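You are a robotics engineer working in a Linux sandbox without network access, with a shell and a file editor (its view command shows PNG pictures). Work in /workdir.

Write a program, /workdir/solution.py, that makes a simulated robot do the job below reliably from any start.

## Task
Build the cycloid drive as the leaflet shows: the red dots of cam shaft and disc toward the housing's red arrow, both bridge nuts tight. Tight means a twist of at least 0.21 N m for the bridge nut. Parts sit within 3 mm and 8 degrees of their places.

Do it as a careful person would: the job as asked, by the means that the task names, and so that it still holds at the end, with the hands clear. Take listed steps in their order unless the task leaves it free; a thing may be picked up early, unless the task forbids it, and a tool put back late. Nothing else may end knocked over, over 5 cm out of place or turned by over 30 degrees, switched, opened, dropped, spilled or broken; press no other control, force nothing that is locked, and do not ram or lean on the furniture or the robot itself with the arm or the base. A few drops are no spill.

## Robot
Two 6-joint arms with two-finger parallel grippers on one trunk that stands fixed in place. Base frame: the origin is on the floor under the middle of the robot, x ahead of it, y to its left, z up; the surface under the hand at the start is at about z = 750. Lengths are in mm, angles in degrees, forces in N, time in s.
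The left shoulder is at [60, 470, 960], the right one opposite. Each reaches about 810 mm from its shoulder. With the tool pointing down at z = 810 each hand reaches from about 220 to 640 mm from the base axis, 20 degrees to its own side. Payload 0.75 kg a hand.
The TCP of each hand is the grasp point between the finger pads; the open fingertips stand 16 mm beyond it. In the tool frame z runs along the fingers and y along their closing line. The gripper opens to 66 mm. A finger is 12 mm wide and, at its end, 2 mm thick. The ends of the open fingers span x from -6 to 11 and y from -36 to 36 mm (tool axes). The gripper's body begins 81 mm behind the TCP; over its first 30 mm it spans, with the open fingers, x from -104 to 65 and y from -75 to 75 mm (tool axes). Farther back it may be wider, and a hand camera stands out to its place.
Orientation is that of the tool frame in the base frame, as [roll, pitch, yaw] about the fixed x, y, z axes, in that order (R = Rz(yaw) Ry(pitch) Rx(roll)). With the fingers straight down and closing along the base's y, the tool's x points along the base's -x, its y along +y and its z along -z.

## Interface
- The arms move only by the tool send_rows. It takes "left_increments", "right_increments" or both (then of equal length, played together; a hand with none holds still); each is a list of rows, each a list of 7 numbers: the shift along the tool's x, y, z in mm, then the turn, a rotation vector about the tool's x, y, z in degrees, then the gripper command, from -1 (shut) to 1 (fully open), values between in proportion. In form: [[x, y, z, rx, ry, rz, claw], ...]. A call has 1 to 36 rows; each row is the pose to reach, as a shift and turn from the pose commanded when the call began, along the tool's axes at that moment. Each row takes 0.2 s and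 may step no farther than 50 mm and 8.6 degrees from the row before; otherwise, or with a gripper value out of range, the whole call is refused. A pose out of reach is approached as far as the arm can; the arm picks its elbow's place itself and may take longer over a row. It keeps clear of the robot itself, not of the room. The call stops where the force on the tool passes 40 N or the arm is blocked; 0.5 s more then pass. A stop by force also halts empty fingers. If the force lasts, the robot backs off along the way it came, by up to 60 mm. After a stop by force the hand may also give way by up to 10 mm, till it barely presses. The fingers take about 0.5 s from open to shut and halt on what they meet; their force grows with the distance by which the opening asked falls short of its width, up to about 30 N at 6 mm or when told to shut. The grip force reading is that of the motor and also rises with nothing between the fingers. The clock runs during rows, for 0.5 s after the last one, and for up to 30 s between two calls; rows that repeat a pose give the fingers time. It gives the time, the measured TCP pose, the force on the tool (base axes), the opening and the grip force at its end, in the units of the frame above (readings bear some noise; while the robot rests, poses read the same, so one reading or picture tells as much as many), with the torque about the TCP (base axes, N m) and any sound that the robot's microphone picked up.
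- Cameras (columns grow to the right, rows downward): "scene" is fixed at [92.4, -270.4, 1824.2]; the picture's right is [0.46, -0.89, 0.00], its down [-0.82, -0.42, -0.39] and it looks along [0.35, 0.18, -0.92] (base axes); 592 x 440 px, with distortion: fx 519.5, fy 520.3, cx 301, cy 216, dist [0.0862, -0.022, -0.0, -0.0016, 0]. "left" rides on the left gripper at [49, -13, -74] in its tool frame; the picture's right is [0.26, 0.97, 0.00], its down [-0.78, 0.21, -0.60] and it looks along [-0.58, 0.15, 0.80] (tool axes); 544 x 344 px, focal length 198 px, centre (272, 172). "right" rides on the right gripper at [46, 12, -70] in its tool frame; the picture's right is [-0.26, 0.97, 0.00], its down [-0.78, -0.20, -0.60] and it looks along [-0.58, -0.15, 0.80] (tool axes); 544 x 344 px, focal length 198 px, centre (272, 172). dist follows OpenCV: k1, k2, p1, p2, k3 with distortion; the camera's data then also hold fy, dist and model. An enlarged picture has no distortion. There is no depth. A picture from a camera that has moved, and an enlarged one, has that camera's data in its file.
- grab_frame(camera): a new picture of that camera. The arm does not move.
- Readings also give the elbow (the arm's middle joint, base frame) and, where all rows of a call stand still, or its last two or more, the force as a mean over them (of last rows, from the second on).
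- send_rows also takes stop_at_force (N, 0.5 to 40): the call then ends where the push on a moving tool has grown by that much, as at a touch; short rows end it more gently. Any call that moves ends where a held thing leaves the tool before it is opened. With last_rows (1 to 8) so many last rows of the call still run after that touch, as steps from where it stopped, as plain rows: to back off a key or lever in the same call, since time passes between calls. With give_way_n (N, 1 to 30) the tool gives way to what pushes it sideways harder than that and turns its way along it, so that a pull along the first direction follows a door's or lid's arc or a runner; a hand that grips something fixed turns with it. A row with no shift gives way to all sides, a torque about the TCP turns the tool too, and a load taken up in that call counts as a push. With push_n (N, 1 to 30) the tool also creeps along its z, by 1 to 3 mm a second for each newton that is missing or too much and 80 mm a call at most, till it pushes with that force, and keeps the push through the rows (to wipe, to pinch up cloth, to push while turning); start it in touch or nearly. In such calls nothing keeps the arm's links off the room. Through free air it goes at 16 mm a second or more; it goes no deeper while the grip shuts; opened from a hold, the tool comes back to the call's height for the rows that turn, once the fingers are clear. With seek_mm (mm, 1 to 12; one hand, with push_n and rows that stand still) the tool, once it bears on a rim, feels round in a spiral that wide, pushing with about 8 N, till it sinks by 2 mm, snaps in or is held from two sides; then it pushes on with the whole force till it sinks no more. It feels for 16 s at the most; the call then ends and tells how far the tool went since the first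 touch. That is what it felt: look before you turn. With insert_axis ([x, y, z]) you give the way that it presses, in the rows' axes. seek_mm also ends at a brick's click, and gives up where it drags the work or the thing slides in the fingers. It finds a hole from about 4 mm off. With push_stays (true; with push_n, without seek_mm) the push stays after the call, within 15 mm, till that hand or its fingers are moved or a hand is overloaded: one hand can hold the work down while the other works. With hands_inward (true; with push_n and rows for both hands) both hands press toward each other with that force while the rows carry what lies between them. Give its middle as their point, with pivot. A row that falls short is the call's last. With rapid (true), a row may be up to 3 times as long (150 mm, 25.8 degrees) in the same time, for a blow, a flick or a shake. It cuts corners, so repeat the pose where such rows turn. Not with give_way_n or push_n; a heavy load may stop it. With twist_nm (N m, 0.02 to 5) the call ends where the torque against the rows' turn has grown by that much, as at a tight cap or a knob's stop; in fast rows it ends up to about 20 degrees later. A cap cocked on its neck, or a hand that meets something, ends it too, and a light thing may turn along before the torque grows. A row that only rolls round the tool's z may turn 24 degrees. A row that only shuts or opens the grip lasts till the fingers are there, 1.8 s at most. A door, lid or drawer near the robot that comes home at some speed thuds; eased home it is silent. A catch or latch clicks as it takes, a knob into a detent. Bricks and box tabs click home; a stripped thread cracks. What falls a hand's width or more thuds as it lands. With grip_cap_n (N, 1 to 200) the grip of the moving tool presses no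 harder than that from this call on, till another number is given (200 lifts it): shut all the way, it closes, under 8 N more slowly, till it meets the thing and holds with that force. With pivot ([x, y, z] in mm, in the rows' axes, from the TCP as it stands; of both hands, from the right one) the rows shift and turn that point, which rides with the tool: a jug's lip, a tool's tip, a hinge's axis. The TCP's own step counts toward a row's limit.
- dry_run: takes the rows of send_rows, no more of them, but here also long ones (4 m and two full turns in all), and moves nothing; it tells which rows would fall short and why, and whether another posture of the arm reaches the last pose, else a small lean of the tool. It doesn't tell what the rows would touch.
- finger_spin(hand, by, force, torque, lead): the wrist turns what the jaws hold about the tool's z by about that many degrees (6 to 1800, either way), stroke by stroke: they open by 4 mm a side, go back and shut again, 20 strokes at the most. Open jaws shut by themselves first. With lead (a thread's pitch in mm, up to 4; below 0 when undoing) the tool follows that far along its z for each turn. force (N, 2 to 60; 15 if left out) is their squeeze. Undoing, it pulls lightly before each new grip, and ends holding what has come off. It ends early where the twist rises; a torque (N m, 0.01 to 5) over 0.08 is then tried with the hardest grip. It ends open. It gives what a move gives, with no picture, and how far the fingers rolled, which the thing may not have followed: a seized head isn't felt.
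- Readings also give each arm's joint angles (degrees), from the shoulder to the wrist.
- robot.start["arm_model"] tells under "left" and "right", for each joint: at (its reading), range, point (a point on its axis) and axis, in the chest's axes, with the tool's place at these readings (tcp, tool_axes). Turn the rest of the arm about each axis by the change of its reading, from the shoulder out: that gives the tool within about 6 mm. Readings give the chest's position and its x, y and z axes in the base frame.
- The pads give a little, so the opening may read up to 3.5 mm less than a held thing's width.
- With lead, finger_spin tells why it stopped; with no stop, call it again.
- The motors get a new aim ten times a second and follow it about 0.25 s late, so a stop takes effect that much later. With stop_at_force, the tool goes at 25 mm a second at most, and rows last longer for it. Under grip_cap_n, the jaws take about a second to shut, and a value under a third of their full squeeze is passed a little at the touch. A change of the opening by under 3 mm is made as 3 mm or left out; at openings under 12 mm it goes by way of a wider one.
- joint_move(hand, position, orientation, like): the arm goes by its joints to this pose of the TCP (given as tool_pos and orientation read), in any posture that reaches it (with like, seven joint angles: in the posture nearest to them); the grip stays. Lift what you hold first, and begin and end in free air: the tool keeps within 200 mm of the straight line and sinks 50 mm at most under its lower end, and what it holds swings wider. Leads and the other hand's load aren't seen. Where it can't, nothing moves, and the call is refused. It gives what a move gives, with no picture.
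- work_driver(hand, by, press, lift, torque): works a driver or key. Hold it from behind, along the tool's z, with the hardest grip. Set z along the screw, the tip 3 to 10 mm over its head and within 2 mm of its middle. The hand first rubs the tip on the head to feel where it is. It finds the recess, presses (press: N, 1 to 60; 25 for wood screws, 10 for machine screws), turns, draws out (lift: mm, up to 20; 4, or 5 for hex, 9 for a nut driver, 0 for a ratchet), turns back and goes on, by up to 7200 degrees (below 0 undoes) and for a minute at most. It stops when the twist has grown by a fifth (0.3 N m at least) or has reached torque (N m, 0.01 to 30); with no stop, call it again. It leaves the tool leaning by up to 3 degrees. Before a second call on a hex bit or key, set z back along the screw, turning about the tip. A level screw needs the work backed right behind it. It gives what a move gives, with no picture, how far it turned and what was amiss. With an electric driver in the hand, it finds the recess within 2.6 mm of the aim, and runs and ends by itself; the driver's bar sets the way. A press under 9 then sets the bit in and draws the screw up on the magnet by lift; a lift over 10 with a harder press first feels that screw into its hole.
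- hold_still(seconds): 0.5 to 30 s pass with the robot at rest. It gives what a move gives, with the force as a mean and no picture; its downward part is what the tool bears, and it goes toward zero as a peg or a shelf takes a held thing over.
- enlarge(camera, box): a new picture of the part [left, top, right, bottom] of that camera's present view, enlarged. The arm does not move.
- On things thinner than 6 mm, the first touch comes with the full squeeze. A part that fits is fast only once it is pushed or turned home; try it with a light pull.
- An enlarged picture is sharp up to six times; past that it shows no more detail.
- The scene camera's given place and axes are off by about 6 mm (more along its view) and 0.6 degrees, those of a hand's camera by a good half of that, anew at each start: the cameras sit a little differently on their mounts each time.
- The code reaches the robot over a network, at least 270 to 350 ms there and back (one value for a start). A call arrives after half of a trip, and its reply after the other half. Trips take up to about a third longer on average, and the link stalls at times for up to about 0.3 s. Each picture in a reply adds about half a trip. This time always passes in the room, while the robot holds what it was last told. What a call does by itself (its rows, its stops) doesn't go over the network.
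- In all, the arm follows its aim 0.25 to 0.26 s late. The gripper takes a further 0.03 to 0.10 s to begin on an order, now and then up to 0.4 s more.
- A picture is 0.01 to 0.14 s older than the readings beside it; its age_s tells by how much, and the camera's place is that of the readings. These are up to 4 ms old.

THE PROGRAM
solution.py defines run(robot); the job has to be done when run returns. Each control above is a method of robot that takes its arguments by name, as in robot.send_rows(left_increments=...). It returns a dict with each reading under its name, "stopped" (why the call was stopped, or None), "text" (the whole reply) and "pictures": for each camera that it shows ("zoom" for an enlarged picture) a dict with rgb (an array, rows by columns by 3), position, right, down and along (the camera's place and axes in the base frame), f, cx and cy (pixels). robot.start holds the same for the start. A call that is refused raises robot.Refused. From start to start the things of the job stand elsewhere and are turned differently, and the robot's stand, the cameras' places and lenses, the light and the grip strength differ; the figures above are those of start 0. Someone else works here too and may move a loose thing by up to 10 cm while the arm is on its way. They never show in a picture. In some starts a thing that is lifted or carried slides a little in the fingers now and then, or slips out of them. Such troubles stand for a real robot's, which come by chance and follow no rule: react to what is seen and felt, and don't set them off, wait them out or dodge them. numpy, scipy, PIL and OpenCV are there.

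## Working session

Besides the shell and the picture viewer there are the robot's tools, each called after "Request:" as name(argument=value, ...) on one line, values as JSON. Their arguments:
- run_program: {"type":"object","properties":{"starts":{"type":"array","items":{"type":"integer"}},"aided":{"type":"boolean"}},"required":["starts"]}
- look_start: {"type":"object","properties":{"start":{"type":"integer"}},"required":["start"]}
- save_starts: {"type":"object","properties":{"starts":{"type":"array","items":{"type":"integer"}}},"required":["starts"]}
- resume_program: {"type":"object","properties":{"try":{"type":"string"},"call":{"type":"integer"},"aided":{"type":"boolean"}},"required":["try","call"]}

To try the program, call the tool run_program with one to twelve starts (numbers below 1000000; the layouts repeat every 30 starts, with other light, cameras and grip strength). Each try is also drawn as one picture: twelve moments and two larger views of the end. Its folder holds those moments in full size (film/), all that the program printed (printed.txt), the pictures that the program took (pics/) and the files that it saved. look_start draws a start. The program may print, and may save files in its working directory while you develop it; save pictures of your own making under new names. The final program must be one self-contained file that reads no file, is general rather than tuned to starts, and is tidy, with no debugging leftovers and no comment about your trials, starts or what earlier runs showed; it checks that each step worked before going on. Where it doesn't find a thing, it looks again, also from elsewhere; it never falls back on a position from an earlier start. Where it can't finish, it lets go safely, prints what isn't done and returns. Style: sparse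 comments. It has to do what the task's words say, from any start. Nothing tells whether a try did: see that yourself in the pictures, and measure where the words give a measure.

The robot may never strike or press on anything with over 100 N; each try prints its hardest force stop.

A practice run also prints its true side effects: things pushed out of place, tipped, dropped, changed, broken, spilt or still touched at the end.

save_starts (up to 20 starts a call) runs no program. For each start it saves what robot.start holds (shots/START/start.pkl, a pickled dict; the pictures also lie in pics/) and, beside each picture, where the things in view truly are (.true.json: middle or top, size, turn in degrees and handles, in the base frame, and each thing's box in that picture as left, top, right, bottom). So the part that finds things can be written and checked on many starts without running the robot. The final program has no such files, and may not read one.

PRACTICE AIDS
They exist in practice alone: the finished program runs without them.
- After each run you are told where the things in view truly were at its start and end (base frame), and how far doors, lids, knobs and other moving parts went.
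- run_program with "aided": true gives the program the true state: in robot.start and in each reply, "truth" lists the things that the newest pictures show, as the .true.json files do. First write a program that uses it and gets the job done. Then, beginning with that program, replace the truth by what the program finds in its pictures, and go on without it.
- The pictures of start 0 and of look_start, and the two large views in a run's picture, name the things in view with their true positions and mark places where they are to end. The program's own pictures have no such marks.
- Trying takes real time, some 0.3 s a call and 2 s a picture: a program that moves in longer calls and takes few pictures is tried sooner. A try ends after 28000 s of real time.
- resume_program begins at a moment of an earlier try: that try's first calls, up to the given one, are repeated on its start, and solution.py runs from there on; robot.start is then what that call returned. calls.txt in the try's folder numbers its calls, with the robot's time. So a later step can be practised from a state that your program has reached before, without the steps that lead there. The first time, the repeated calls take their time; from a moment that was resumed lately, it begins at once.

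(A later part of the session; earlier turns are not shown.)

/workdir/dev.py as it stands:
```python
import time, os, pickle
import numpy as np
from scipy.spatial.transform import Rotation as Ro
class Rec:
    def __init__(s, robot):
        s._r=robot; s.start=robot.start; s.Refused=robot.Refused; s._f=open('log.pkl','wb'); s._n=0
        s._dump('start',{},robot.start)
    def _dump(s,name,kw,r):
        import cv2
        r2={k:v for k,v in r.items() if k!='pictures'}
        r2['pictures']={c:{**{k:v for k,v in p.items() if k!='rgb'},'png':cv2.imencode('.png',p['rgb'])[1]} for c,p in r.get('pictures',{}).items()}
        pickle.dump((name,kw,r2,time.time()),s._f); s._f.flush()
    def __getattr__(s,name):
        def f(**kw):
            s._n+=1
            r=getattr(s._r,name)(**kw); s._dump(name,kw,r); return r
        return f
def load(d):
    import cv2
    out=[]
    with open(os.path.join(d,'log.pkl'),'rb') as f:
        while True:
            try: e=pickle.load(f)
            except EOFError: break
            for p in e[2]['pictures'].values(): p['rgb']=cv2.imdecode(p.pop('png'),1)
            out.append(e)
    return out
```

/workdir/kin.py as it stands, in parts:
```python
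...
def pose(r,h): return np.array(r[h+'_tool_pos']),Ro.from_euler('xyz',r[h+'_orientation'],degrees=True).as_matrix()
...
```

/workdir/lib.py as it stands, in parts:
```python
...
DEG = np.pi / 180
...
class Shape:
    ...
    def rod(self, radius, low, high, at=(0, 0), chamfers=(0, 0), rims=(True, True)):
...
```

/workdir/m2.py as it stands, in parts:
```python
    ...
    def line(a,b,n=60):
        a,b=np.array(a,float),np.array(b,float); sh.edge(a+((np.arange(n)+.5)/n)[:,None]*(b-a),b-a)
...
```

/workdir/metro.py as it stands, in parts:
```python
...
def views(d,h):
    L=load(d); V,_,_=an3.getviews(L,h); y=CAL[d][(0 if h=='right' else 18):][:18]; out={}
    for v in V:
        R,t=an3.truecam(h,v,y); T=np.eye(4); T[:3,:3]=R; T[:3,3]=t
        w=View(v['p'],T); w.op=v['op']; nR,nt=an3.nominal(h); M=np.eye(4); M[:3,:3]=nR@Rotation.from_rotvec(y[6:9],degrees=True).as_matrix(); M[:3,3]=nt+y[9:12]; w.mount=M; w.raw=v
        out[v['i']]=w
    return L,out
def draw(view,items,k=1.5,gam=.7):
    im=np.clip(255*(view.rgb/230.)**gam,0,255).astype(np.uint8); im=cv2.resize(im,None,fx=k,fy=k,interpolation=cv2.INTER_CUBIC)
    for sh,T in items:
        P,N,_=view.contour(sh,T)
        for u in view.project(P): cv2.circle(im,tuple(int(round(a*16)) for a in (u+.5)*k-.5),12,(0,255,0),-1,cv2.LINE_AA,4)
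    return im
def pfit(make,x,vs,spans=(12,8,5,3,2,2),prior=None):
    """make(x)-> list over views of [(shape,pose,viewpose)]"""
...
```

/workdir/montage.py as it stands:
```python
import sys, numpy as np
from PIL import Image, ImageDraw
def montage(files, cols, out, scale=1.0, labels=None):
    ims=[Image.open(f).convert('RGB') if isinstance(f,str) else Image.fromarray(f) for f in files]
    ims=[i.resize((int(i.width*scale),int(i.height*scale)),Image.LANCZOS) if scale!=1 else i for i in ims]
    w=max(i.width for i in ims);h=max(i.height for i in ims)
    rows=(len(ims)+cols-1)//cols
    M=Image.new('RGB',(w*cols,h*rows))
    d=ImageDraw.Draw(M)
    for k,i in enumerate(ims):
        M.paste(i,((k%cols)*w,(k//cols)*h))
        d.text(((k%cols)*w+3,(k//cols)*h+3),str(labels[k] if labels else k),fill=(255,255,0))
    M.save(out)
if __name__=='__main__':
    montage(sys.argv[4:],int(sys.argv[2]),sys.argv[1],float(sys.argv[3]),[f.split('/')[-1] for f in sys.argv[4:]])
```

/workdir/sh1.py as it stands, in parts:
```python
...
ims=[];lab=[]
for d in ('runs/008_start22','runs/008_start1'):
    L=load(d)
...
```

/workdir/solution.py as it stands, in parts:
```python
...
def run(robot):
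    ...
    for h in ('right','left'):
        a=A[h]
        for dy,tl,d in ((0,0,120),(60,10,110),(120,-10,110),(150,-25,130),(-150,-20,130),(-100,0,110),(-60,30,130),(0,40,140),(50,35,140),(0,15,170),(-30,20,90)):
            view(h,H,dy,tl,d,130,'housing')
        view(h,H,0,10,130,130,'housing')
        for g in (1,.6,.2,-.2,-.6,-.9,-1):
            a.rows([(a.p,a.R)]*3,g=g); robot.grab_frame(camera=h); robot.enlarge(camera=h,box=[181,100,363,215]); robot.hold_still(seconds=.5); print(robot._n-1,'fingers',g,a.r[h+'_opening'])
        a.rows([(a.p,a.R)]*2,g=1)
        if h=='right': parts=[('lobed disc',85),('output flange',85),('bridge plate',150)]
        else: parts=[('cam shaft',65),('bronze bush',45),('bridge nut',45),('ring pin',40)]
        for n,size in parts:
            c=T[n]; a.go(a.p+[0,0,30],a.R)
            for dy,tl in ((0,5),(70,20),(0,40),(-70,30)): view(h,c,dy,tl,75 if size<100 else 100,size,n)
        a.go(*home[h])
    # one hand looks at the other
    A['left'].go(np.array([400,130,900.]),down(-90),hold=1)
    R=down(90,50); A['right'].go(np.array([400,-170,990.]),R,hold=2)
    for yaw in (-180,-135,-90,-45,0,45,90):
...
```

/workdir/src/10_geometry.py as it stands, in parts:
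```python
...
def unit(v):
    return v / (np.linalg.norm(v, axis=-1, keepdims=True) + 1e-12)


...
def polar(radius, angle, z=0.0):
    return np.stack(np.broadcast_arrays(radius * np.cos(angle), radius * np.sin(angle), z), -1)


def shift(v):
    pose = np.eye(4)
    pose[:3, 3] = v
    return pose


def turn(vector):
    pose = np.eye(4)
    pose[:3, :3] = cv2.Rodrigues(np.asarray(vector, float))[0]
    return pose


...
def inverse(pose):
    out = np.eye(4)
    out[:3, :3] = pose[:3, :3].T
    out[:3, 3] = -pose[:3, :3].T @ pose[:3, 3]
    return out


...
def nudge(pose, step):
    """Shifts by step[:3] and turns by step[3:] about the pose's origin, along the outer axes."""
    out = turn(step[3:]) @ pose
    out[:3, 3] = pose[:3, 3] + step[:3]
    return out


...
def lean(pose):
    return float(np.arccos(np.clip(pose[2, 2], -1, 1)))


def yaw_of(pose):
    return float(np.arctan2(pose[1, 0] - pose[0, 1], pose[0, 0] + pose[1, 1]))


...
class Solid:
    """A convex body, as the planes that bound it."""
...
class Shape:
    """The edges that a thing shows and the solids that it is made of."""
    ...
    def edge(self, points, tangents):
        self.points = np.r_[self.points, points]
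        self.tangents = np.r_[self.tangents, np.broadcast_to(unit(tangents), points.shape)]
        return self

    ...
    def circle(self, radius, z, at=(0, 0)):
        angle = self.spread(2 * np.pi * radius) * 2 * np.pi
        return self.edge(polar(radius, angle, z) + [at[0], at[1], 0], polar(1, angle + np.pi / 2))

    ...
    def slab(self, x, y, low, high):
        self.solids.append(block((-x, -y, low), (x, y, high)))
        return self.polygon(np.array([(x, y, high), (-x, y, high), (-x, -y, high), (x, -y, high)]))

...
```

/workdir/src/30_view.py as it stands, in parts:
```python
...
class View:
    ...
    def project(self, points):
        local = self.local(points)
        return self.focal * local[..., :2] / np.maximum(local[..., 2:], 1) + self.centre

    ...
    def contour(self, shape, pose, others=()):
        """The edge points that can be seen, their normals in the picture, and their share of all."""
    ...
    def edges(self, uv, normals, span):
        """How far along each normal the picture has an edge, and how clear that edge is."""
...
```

View /workdir/v/a.png

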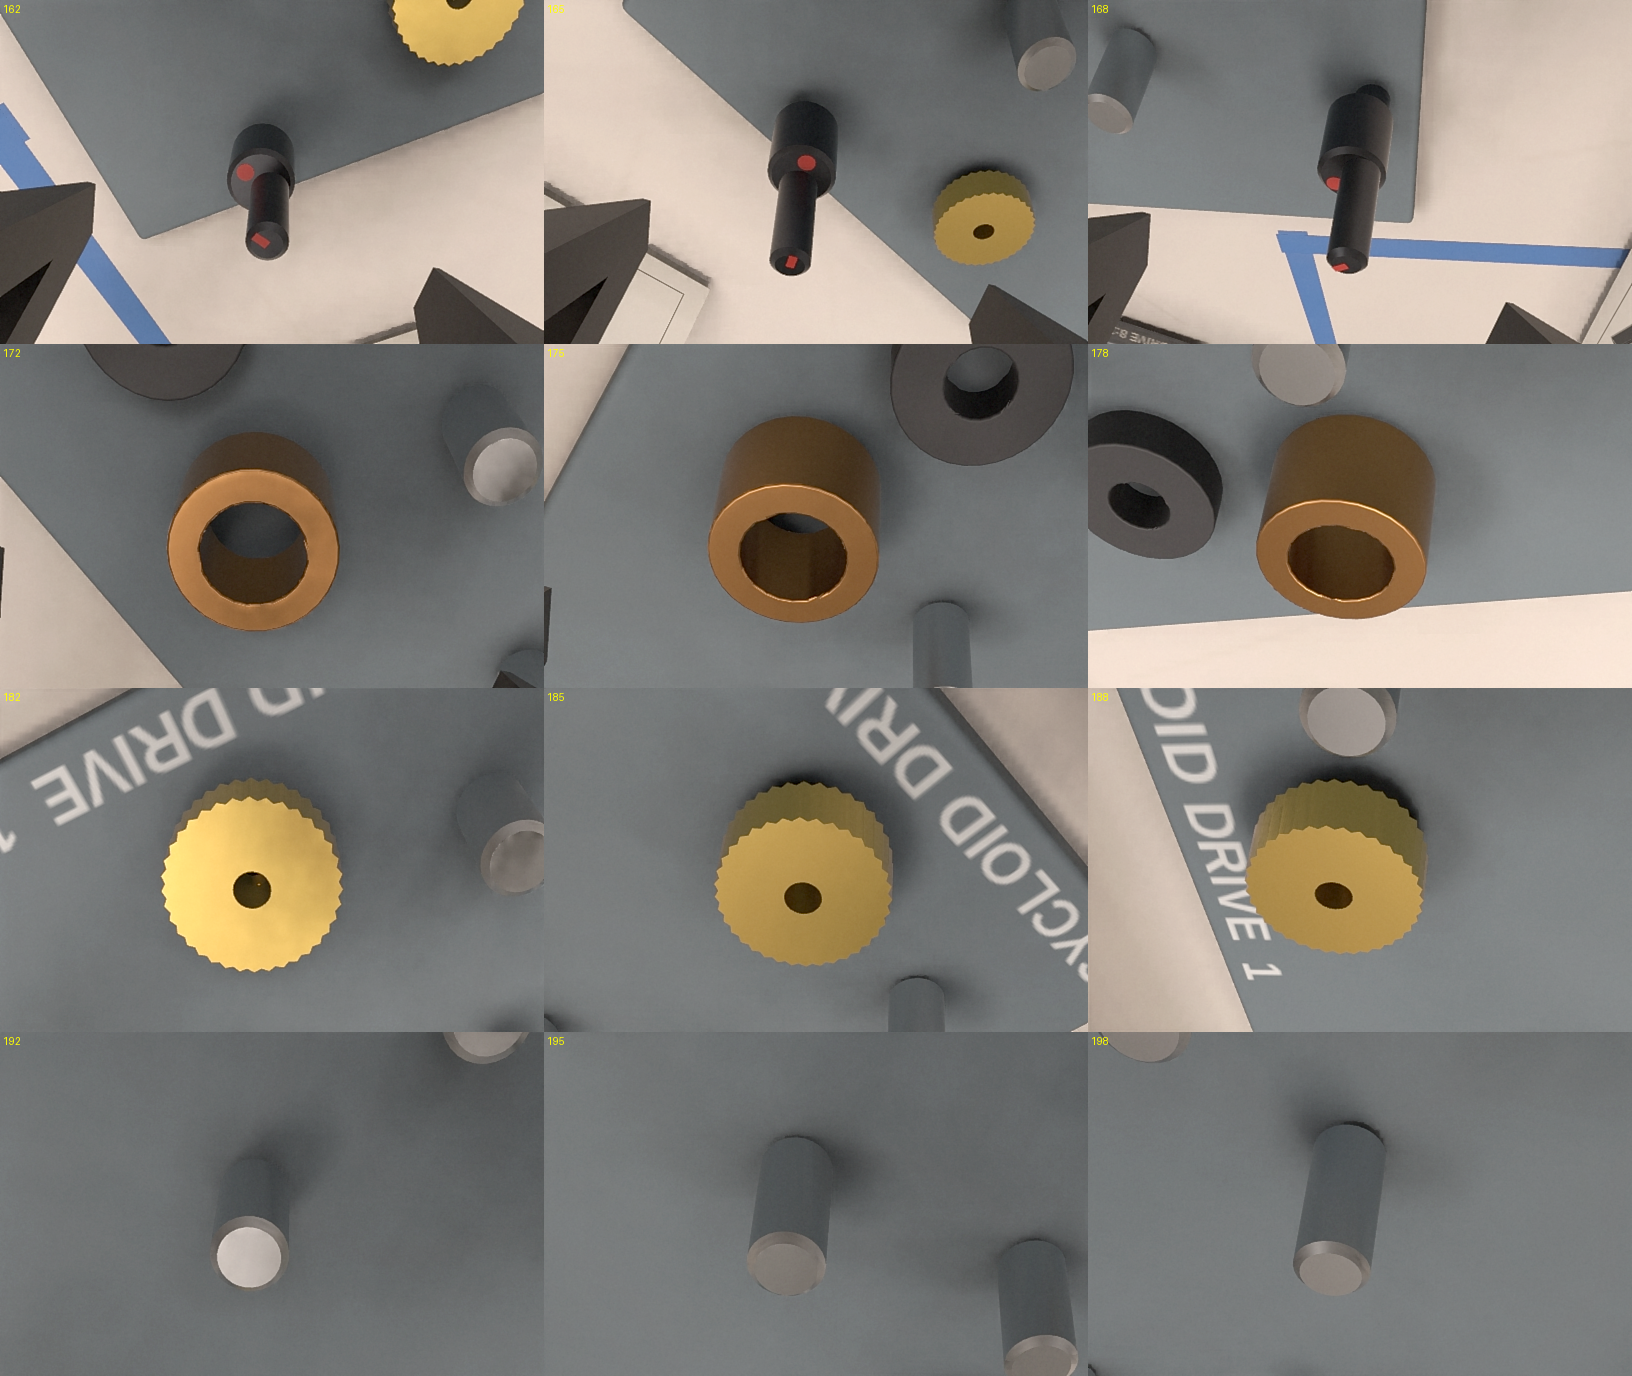

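View /workdir/v/b.png

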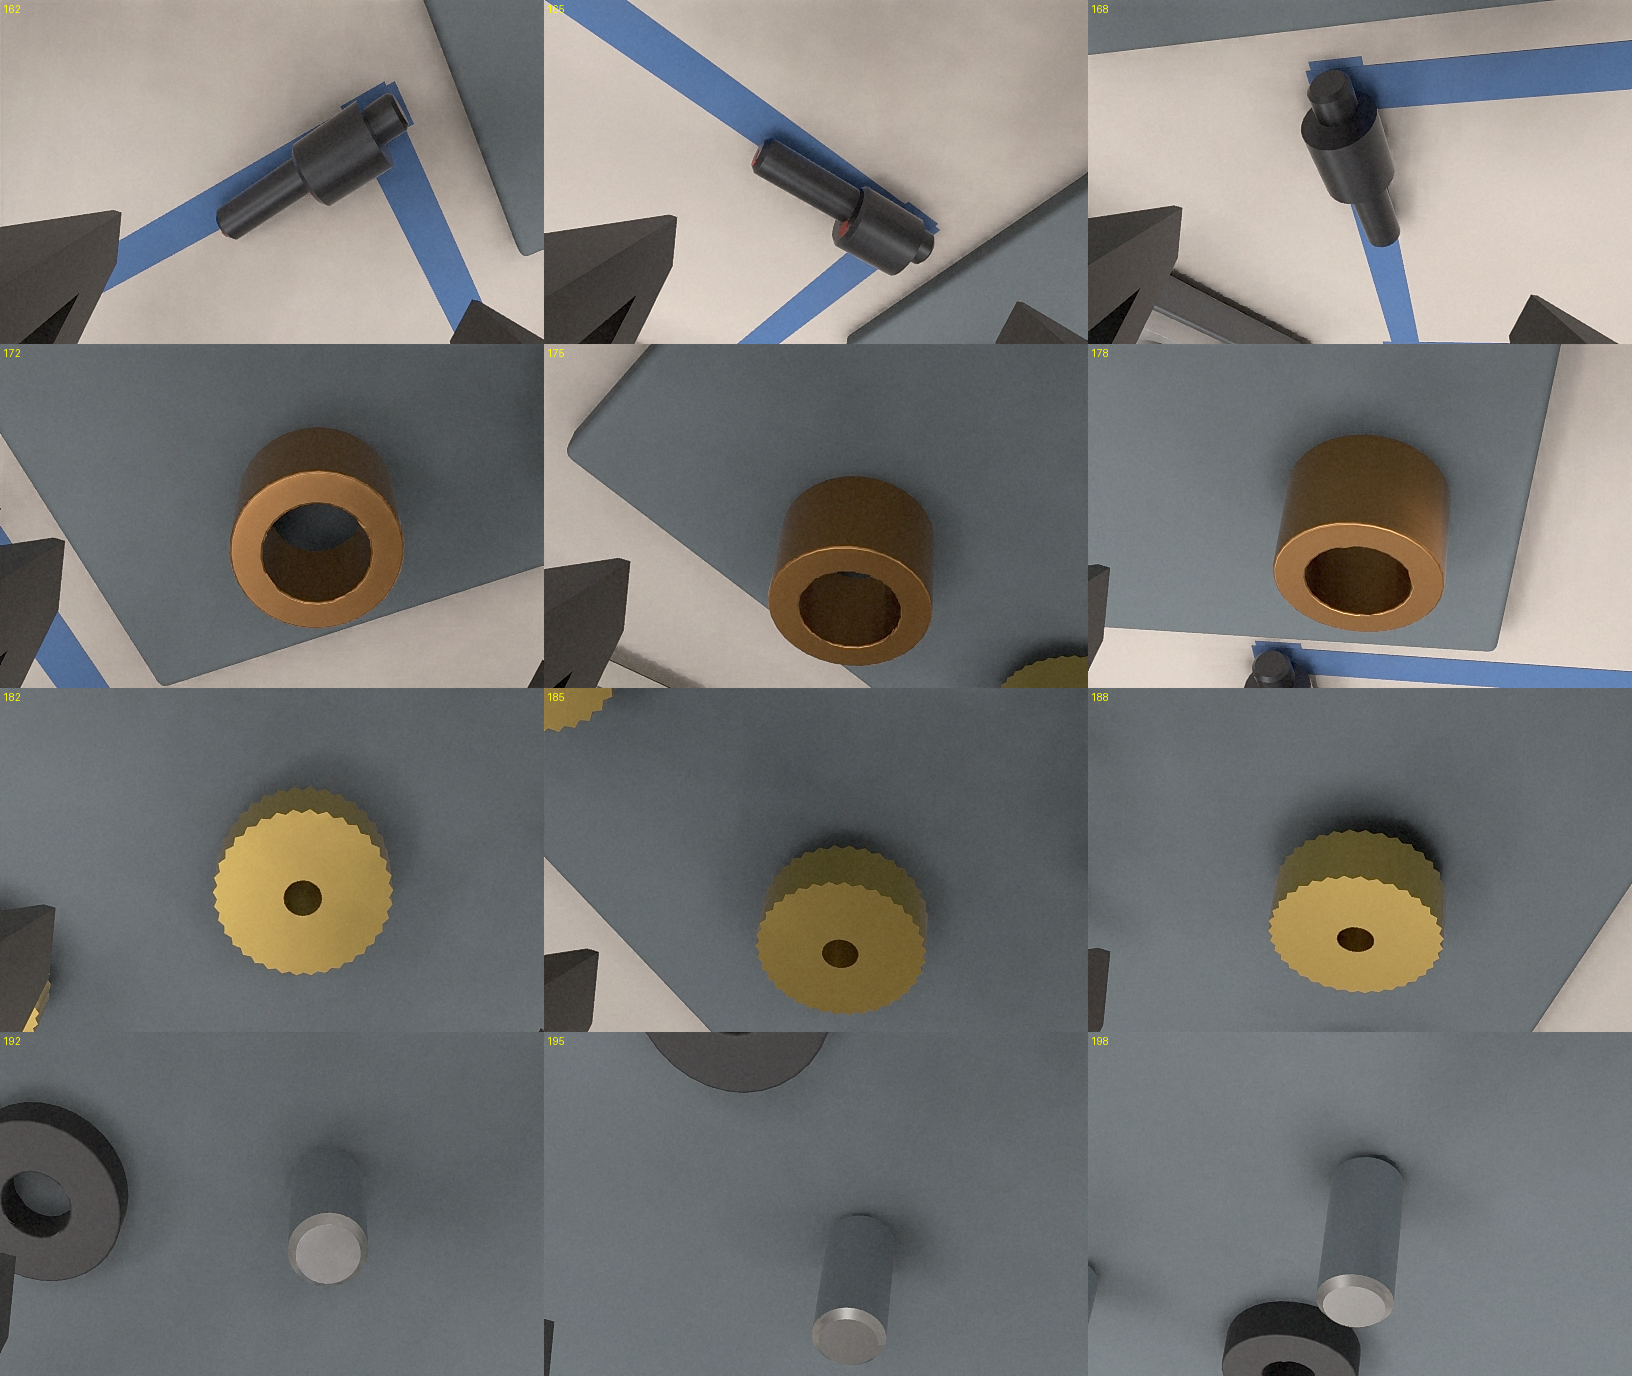

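```bash
cd /workdir && cat > m3.py <<'E'
from metro import *
import sys
class FS(Shape):
    def spread(s,l): return (np.arange(50)+.5)/50
fing=Shape()
for s in (1,-1):
    fing.solids.append(Solid([(x,s*(33+y),z) for x,y,z in [(10,-1,18),(-3,-1,18),(10,3,18),(-3,3,18),(17,18,-15),(-8,-1,-15),(17,-1,-15),(-8,18,-15),(25,-1,-60),(-14,-1,-60),(25,36,-60),(-14,36,-60)]]))
def pin(x): return FS().rod(6,0,26,chamfers=(x[0],x[0]))
def bush(x): return FS().rod(15,0,x[0]).circle(x[1],x[0]).circle(x[1],0)
def nut(x): return FS().rod(x[0],x[1],15).circle(x[2],15)
def shaft(x):
    r,cr,e,z0,z1,c0,c1,c2,dx,dr=x
    return FS().rod(r,0,z0,chamfers=(c0,0)).rod(cr,z0,z1,(e,0),chamfers=(0,c1)).rod(r,z1,55.6,chamfers=(0,c2)).circle(dr,z1,(dx,0))
def flange(x):
    z0,z1,hr,br,top=x
    return FS().rod(36,z0,z1).rod(hr,z1,top).circle(br,top)
def bridge(x):
    s=FS().slab(x[0],x[1],0,10).circle(x[2],10)
    for k in (1,-1): s.circle(x[3],10,(k*68,0))
    return s
def profile(R,e,r,n=200):
    t=np.arange(n)/n*2*np.pi
    p=polar(R,t)-polar(e,9*t); d=unit(polar(R,t+np.pi/2)-polar(9*e,9*t+np.pi/2))
    return p-r*np.c_[d[:,1],-d[:,0],d[:,2]],d
def disc(x):
    e,r,th,hr,br,top,qr,qa,qh,dx,dr,dw=x
    s=FS(); p,d=profile(45,e,r); s.edge(p+[0,0,th],d); s.rod(hr,th,top).circle(br,top)
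    for k in range(4): s.circle(qh,th,polar(qr,(qa+90*k)*DEG)[:2])
    return s.circle(dr,th,(dx,0)).circle(dw,th,(dx,0))
jobs={'ring pin':(pin,[1.2],'left',(192,195,198),26),'bronze bush':(bush,[19,9.3],'left',(172,175,178),19),'bridge nut':(nut,[15,4,3],'left',(182,185,188),15),
'cam shaft':(shaft,[5,9,3,9.5,28.5,1.2,1.2,1.2,8,2.2],'left',(162,165,168),56),'output flange':(flange,[17,22,13,5.2,43],'right',(78,81,84),43),'bridge plate':(bridge,[80,23,13.5,3.5],'right',(88,91,94),10),
'lobed disc':(disc,[3,6,8,19,15.2,20,28,22.5,7,28,3.5,5],'right',(68,71,74),20)}
ims=[]
for d in ('runs/008_start22','runs/008_start1'):
  VV={h:views(d,h) for h in ('left','right')}
  for name in sys.argv[1:]:
    f,x0,h,ids,H=jobs[name]; L,V=VV[h]; vs=[V[i] for i in ids]
    t=[t for t in L[0][2]['truth'] if t['name']==name][-1]
    for v in vs: v.screens=[(fing,inverse(v.mount))]; v.p0=v.pose.copy()
    c=np.array(t['centre'])+[0,0,1.5]; sh=f(x0); n=len(x0)
    best=[]
    rng=np.random.default_rng(0)
    def score(T):
        s=0
        for v in vs:
            P,N,_=v.contour(sh,T); off,cl=v.edges(v.project(P),N,6); s+=(cl*np.exp(-(off/6)**2)).mean()
        return s
    def mk(T):
        return lambda x:[(f(x[:n]),nudge(T,x[n:n+6]*[1,1,1,.02,.02,.02]),nudge(v.p0,x[n+6+6*k:n+12+6*k]*[1,1,1,.005,.005,.005])) for k,v in enumerate(vs)]
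    if name=='cam shaft' and t['tilt']>45: C=[shift(c)@turn(Z*(t['yaw']+a)*DEG)@turn(Y*np.pi/2)@turn(Z*b*DEG)@shift([0,0,-28]) for a in (0,180,90,-90) for b in range(0,360,30)]
    elif name=='lobed disc': C=[shift(c)@turn(polar(t['tilt']*DEG,b*DEG))@turn(Z*(t['yaw']+a)*DEG)@shift([0,0,-H/2]) for a in range(0,360,90) for b in range(0,360,45)]
    elif name=='cam shaft': C=[shift(c)@turn(Z*(t['yaw']+a)*DEG)@shift([-3,0,-H/2]) for a in (0,90,180,270)]
    else: C=[shift(c)@turn(Z*t['yaw']*DEG)@shift([0,0,-H/2])]
    C=sorted(C,key=lambda T:-score(T))[:3]; R=[]
    for T in C:
        x=np.r_[x0,np.zeros(24)]
        x,r=pfit(mk(T),x,vs,spans=(20,14,10,6),prior=np.r_[[.001]*n,[5]*3,[2]*3,[.3]*18])
        x,r=pfit(mk(T),x,vs,spans=(10,8,5,3,2,2),prior=np.r_[[3]*n,[5]*3,[2]*3,[.3]*18]); T2=mk(T)(x)[0][1]; sh=f(x[:n]); R.append((-score(T2),r,x,T))
    s,r,x,T=min(R,key=lambda a:a[0]); T2=mk(T)(x)[0][1]
    print(name,x[:n],round(r,2),'pose',T2[:3,3],lean(T2)/DEG,yaw_of(T2)/DEG,t['centre'],t['yaw'])
    for k in range(3): sh,T_,C=mk(T)(x)[k]; vs[k].pose=C; ims.append(draw(vs[k],[(sh,T_)],1))
montage(ims,3,'v/a.png')
E
time python3 m3.py 'ring pin' 'bronze bush' 'bridge nut' ; cp v/a.png v/b.png; python3 m3.py 'cam shaft' 'lobed disc' 
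```

```text
ring pin [1.19] 0.16 pose [345.22 283.57 761.04] 0.1871879822161021 -67.00212882557528 [346.0, 283.0, 771.0] -67.0
bronze bush [19.22  9.48] 0.36 pose [328.3  166.22 758.67] 0.49864954226012803 -119.01568290120032 [328.0, 166.0, 768.0] -119.0
bridge nut [15.07  5.43  3.23] 0.37 pose [262.11 297.83 762.48] 1.1373120561488426 -105.99810480972714 [264.0, 296.0, 765.0] -106.0
ring pin [0.24] 0.81 pose [368.58 206.52 756.29] 6.418108652680097 175.98688054071528 [366.0, 208.0, 771.0] 176.0
bronze bush [19.17  8.65] 0.73 pose [495.26 169.91 759.36] 16.235119404589096 -77.92715941893215 [491.0, 169.0, 768.0] -78.0
bridge nut [15.05  4.7   2.95] 0.17 pose [474.57 298.81 759.54] 6.5516036240607205 -112.92713875009642 [472.0, 299.0, 765.0] -113.0
cam shaft [ 4.92  8.87  3.08  8.88 28.72  2.35  1.08 -0.06  7.96  2.3 ] 0.24 pose [451.9  176.88 759.36] 0.1330056935392705 -151.72514823533956 [450.0, 175.0, 786.0] -63.0
lobed disc [ 3.01  6.6   8.22 19.42 15.41 20.18 29.17 22.52  6.66 29.96  5.54  5.54] 0.16 pose [ 302.06 -219.08  758.51] 8.755645554266966 -178.2280162536965 [301.0, -219.0, 766.0] -88.0
cam shaft [ 4.56  8.73  2.53  8.81 28.04  2.32  1.18  1.24  7.4   2.84] 0.24 pose [467.81 103.44 760.43] 89.63491445232198 83.7738244849594 [468.0, 79.0, 759.0] -175.0
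lobed disc [ 3.01  6.54  8.13 19.39 15.43 20.12 29.21 22.53  6.67 29.95  5.69  5.7 ] 0.16 pose [ 339.47 -244.48  756.37] 10.147976309447134 134.73459458685355 [338.0, -241.0, 767.0] -135.0
real	0m12.565s
user	0m11.340s
sys	0m1.371s
```

View /workdir/v/a.png

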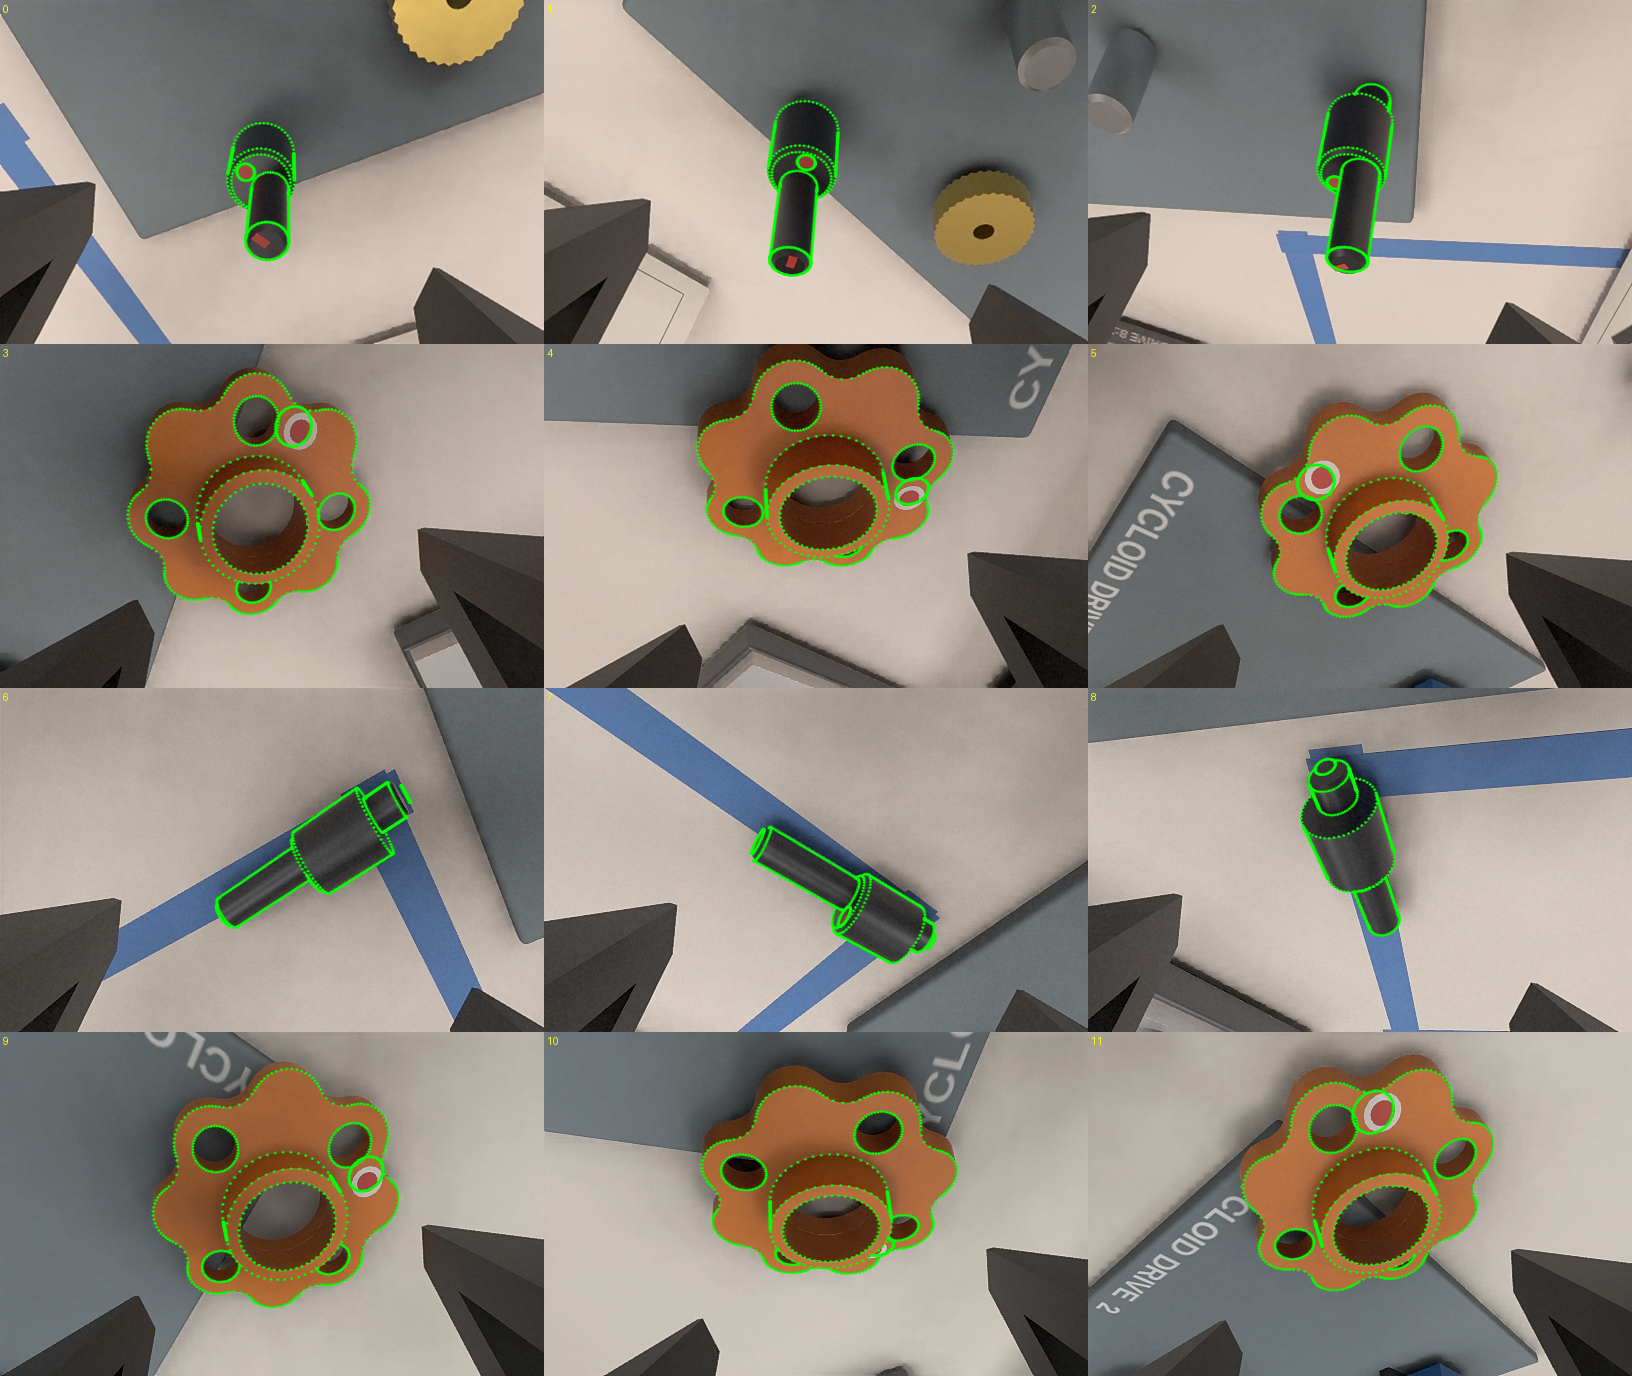

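```bash
cd /workdir && sed -i 's/e,r,th,hr,br,top,qr,qa,qh,dx,dr,dw=x/e,r,th,hr,br,top,qr,qa,qh,dx,dr,dw,dy=x/; s/return s.circle(dr,th,(dx,0)).circle(dw,th,(dx,0))/return s.circle(dr,th,(dx,dy)).circle(dw,th,(dx,dy))/; s/\[3,6,8,19,15.2,20,28,22.5,7,28,3.5,5\]/[3,6.5,8,19.4,15.4,20,29.2,22.5,6.7,30,3.2,5,-2.5]/' m3.py && python3 m3.py 'lobed disc' 'output flange' 'bridge plate'; python3 - <<'E'
import pickle,numpy as np,glob
np.set_printoptions(precision=2,suppress=True,linewidth=170)
d=pickle.load(open('runs/007_start0/fr.pkl','rb')); print(type(d),len(d)); print(d[0] if isinstance(d,list) else list(d))
from collections import Counter
print(Counter([e[0] for e in d]))
import json
N=Counter()
for s in range(30):
    for f in glob.glob(f'shots/{s}/pics/*.true.json'):
        j=json.load(open(f)); j=j if isinstance(j,list) else j.get('things',j)
        for t in j: N[t['name']]+=1
print(N)
E
ls runs/007_start0; cat runs/007_start0/solution.py 2>/dev/null | head -50
```

```text
lobed disc [ 3.    6.66  8.15 19.4  15.39 20.05 29.12 22.49  6.64 29.51  3.35  5.25 -2.62] 0.18 pose [ 301.86 -219.13  758.91] 8.738563379484763 -178.18543186323942 [301.0, -219.0, 766.0] -88.0
output flange [17.28 22.3  14.05  5.43 42.52] 0.18 pose [ 296.42 -413.33  761.1 ] 0.6814949841992455 -124.99766394680697 [295.0, -416.0, 779.0] -125.0
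bridge plate [80.   22.52 14.66  3.6 ] 0.24 pose [ 430.24 -344.31  770.74] 0.8267254214958533 -87.40633758324309 [431.0, -348.0, 770.0] -87.0
lobed disc [ 2.99  6.63  8.1  19.34 15.39 20.05 29.13 22.51  6.65 29.51  3.38  5.27 -2.71] 0.18 pose [ 339.34 -244.55  756.77] 10.128926645425784 134.78058982224292 [338.0, -241.0, 767.0] -135.0
output flange [17.41 22.28 14.05  5.44 42.43] 0.19 pose [ 357.86 -433.79  757.83] 0.24589303744430419 -81.99539096288039 [357.0, -431.0, 779.0] -82.0
bridge plate [79.99 22.6  14.7   3.59] 0.24 pose [ 478.1  -387.39  765.69] 0.9585669542971371 -97.23571724758422 [478.0, -385.0, 770.0] -97.0
<class 'list'> 96
('right', 'jm', 1.6, array([ 0.79,  0.72,  1.23, -0.  ,  1.19,  0.  ]), array([0.79, 0.72, 1.23, 0.  , 1.19, 0.  ]), [45.0, 30.2, 0.0, 81.7, 0.0, 68.4, 0.1], [0.6, 1.2, 2.5])
Counter({'right': 48, 'left': 48})
Counter({'ring pin': 804, 'bridge nut': 99, 'drive housing': 90, 'bronze bush': 90, 'lobed disc': 90, 'output flange': 90, 'bridge plate': 90, 'cam shaft': 84, 'leaflet': 3})
calls.txt
film
film.png
fr.pkl
log.pkl
pics
printed.txt
solution.py
import sys; sys.path.insert(0,'/workdir')
from dev import *
from kin import *
def run(robot):
    robot=Rec(robot); log=[]
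    rng=np.random.default_rng(0)
    for h,s in (('right',-1),('left',1)):
        a=Arm(robot,h); p=np.array([400,s*130,880.]); R=down(-s*45)
        a.jm(p,R); q0=ik(h,p,R)
        def rec(tag): log.append((h,tag,a.r['time_s'],ik(h,a.p,a.R),ik(h,*pose(a.r,h)),a.r[h+'_joint angles'],a.r[h+'_ft_force']))
        rec('jm')
        sg=np.array([1,-1,1,1,-1,1])
        for v in [.25,.5,.75,1,1.25,1.5,2,2.5,3,2.75,2.5,2.25,2,1.75,1.5,1.25,1,.5,0,-1,-1,-1,-1,-1,2,2,2,2,1,1,1,-3,-2,-2,3,2,2]:
            a.goq(q0+np.radians(v)*sg,hold=1); rec(v)
        for k in range(10):
            q=q0+np.radians(rng.uniform(-1,1,6)*[10,8,10,20,15,60]); 
            if fk(h,q)[0][2]<860: q[1]-=.2
            a.goq(q,hold=1); rec('rnd')
        a.go(np.array([350,s*400,950.]),down(0))
    pickle.dump(log,open('fr.pkl','wb'))
```

View /workdir/v/a.png

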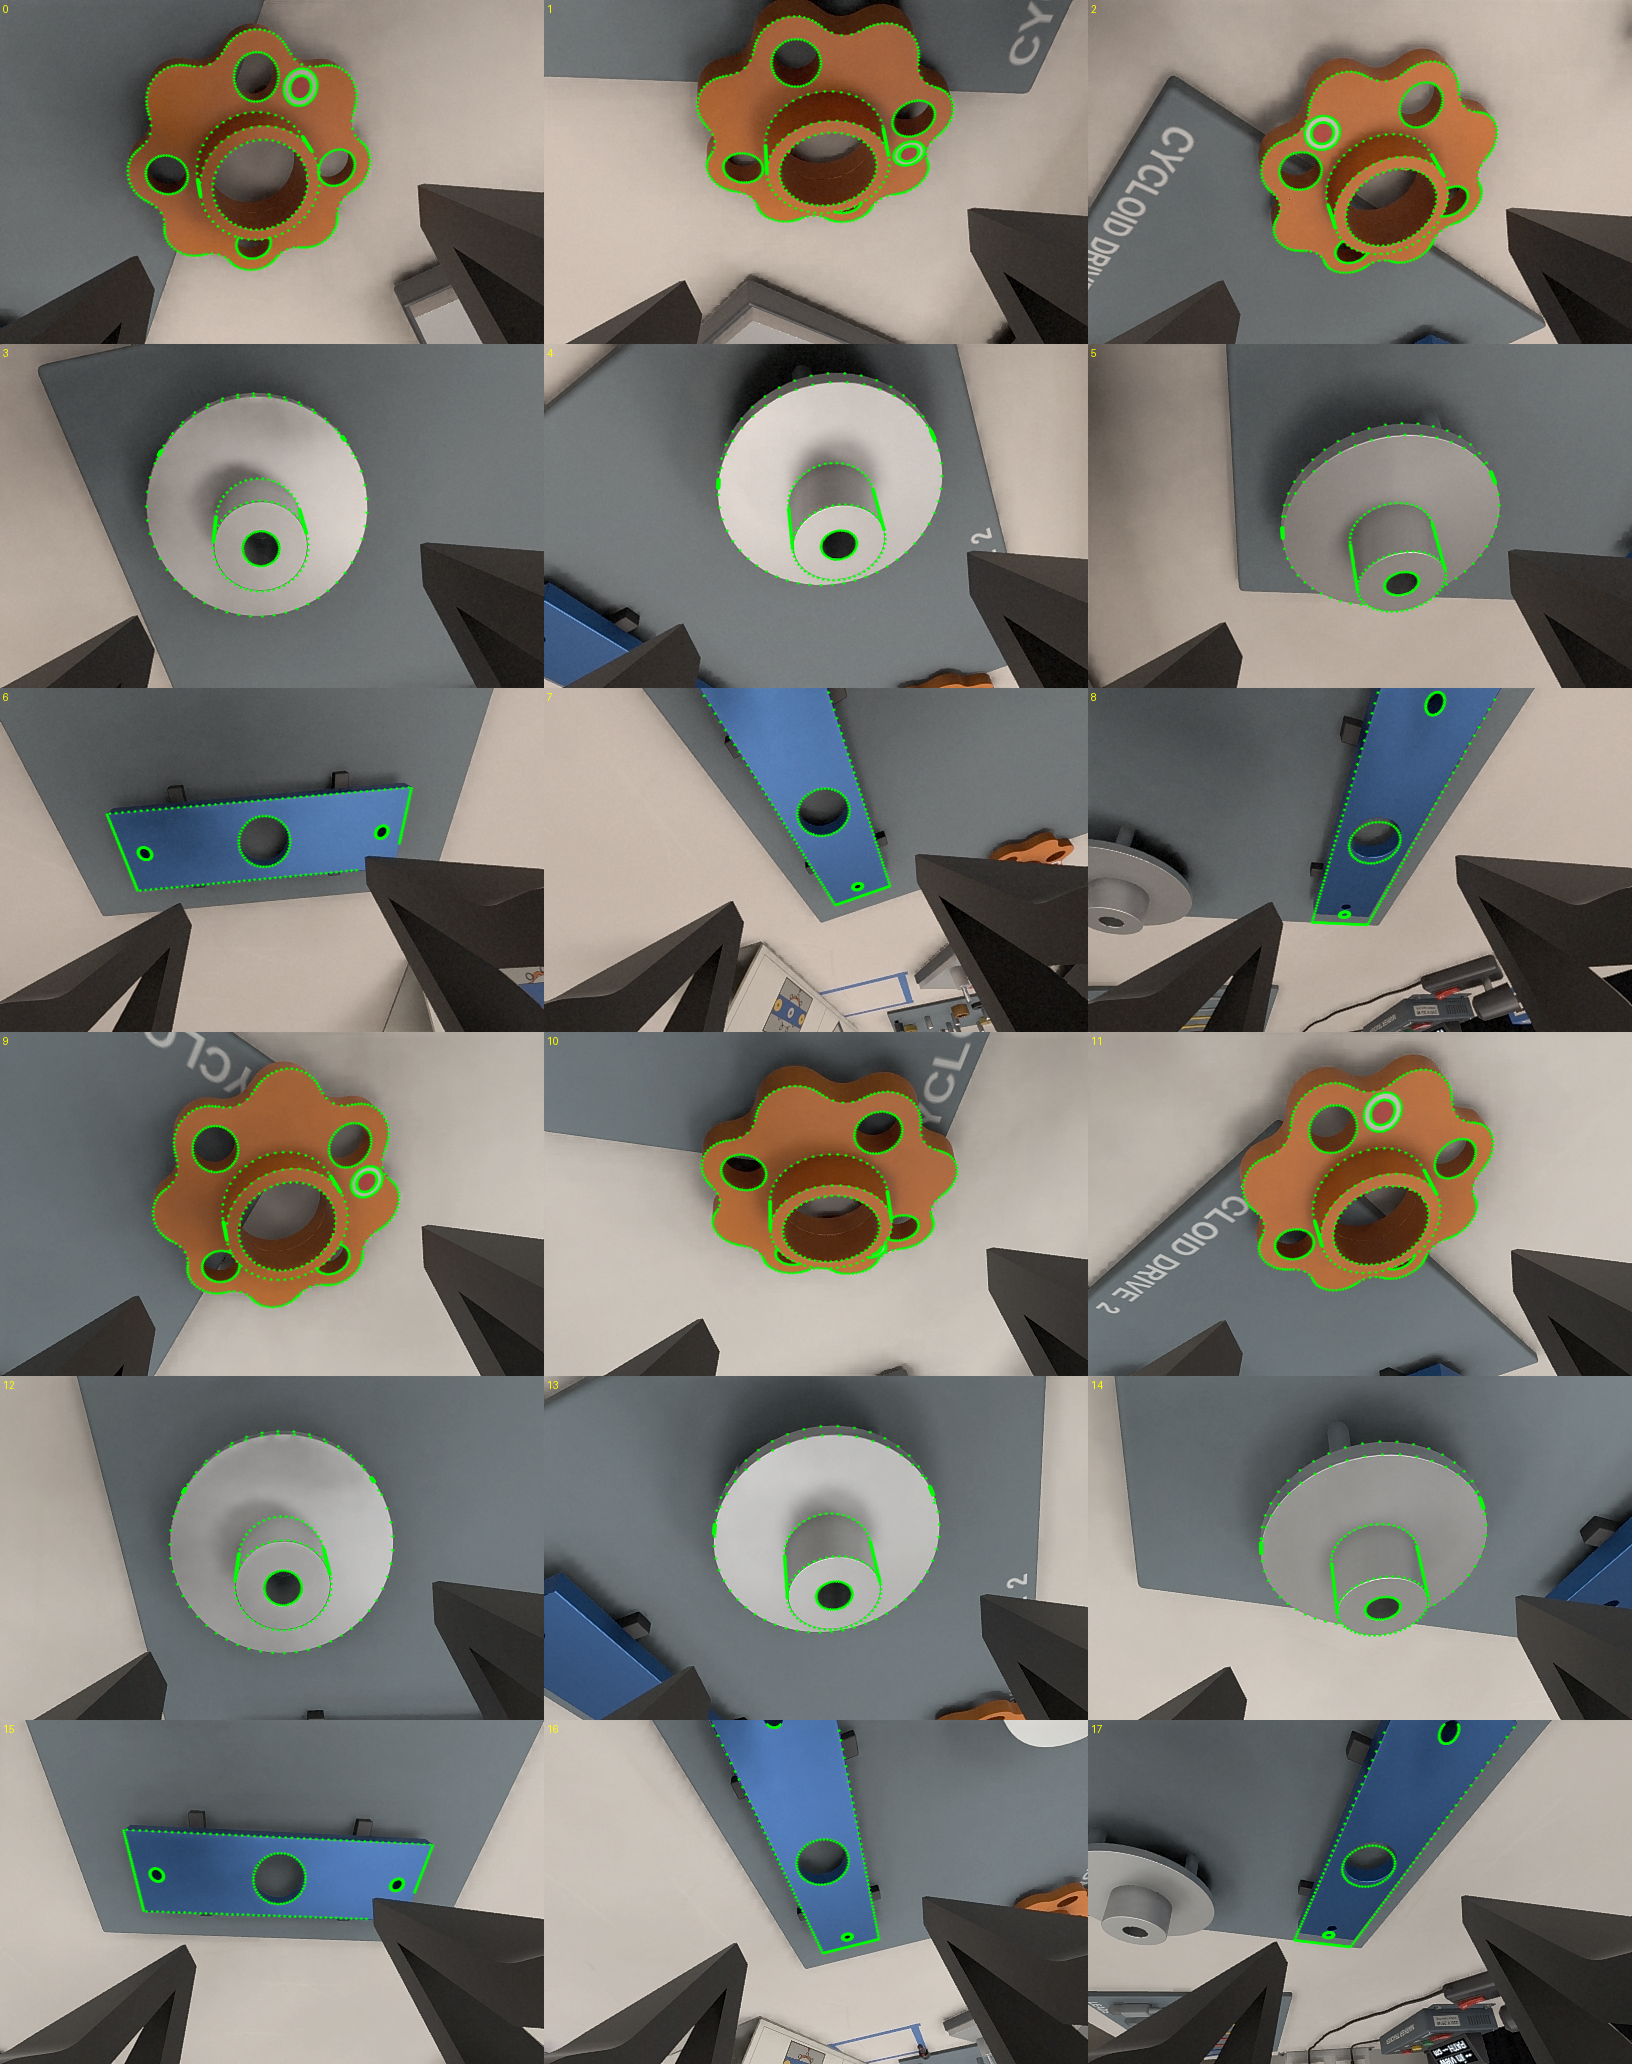

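```bash
cd /workdir && cat > top.py <<'E'
import pickle,numpy as np,cv2,json,glob
from montage import montage
def truth(s):
    T=[]
    for f in glob.glob(f'shots/{s}/pics/*.true.json'):
        j=json.load(open(f)); j=j if isinstance(j,list) else j.get('things',j)
        for t in j:
            if not any(u['name']==t['name'] and u['centre']==t['centre'] for u in T): T.append(t)
    return T
if __name__=='__main__':
  ims=[]
  for s in range(30):
    st=pickle.load(open(f'shots/{s}/start.pkl','rb')); p=st['pictures']['scene']
    k=.42; xs=np.arange(900,100,-1/k); ys=np.arange(650,-650,-1/k); Yg,Xg=np.meshgrid(ys,xs); P=np.stack([Xg,Yg,np.full_like(Xg,750)],-1)-p['position']
    C=np.stack([P@np.array(p[a]) for a in ('right','down','along')],-1); u=C[...,:2]/C[...,2:]; r2=(u**2).sum(-1,keepdims=True); d=p.get('dist',[0]*5); u=u*(1+d[0]*r2+d[1]*r2*r2)
    im=cv2.remap(p['rgb'],np.float32(u*p['f']+[p['cx'],p['cy']]),None,cv2.INTER_CUBIC); im=np.uint8(255*np.clip(im/np.percentile(im,98),0,1)**.8)
    px=lambda c:(int((650-c[1])*k),int((900-c[0])*k))
    for x in (500,600): cv2.line(im,px((x,650)),px((x,600)),(255,0,0),1)
    for y in (470,-470): cv2.circle(im,px((60,y)),int(595*k),(0,255,255),1)
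    for t in truth(s):
        cv2.circle(im,px(t['centre']),2,(255,0,255),-1)
        if t['name']=='leaflet': print(s,t)
    ims.append(im)
  montage(ims[:15],3,'v/a.png'); montage(ims[15:],3,'v/b.png',1,list(range(15,30)))
E
python3 top.py
```

```text
20 {'name': 'leaflet', 'centre': [612.0, -91.0, 883.0], 'size': [420.0, 193.0, 265.0], 'yaw': -89.0, 'tilt': 0, 'foot_top_z': [750.0, 1015.0], 'box': [76, 38, 288, 264]}
```

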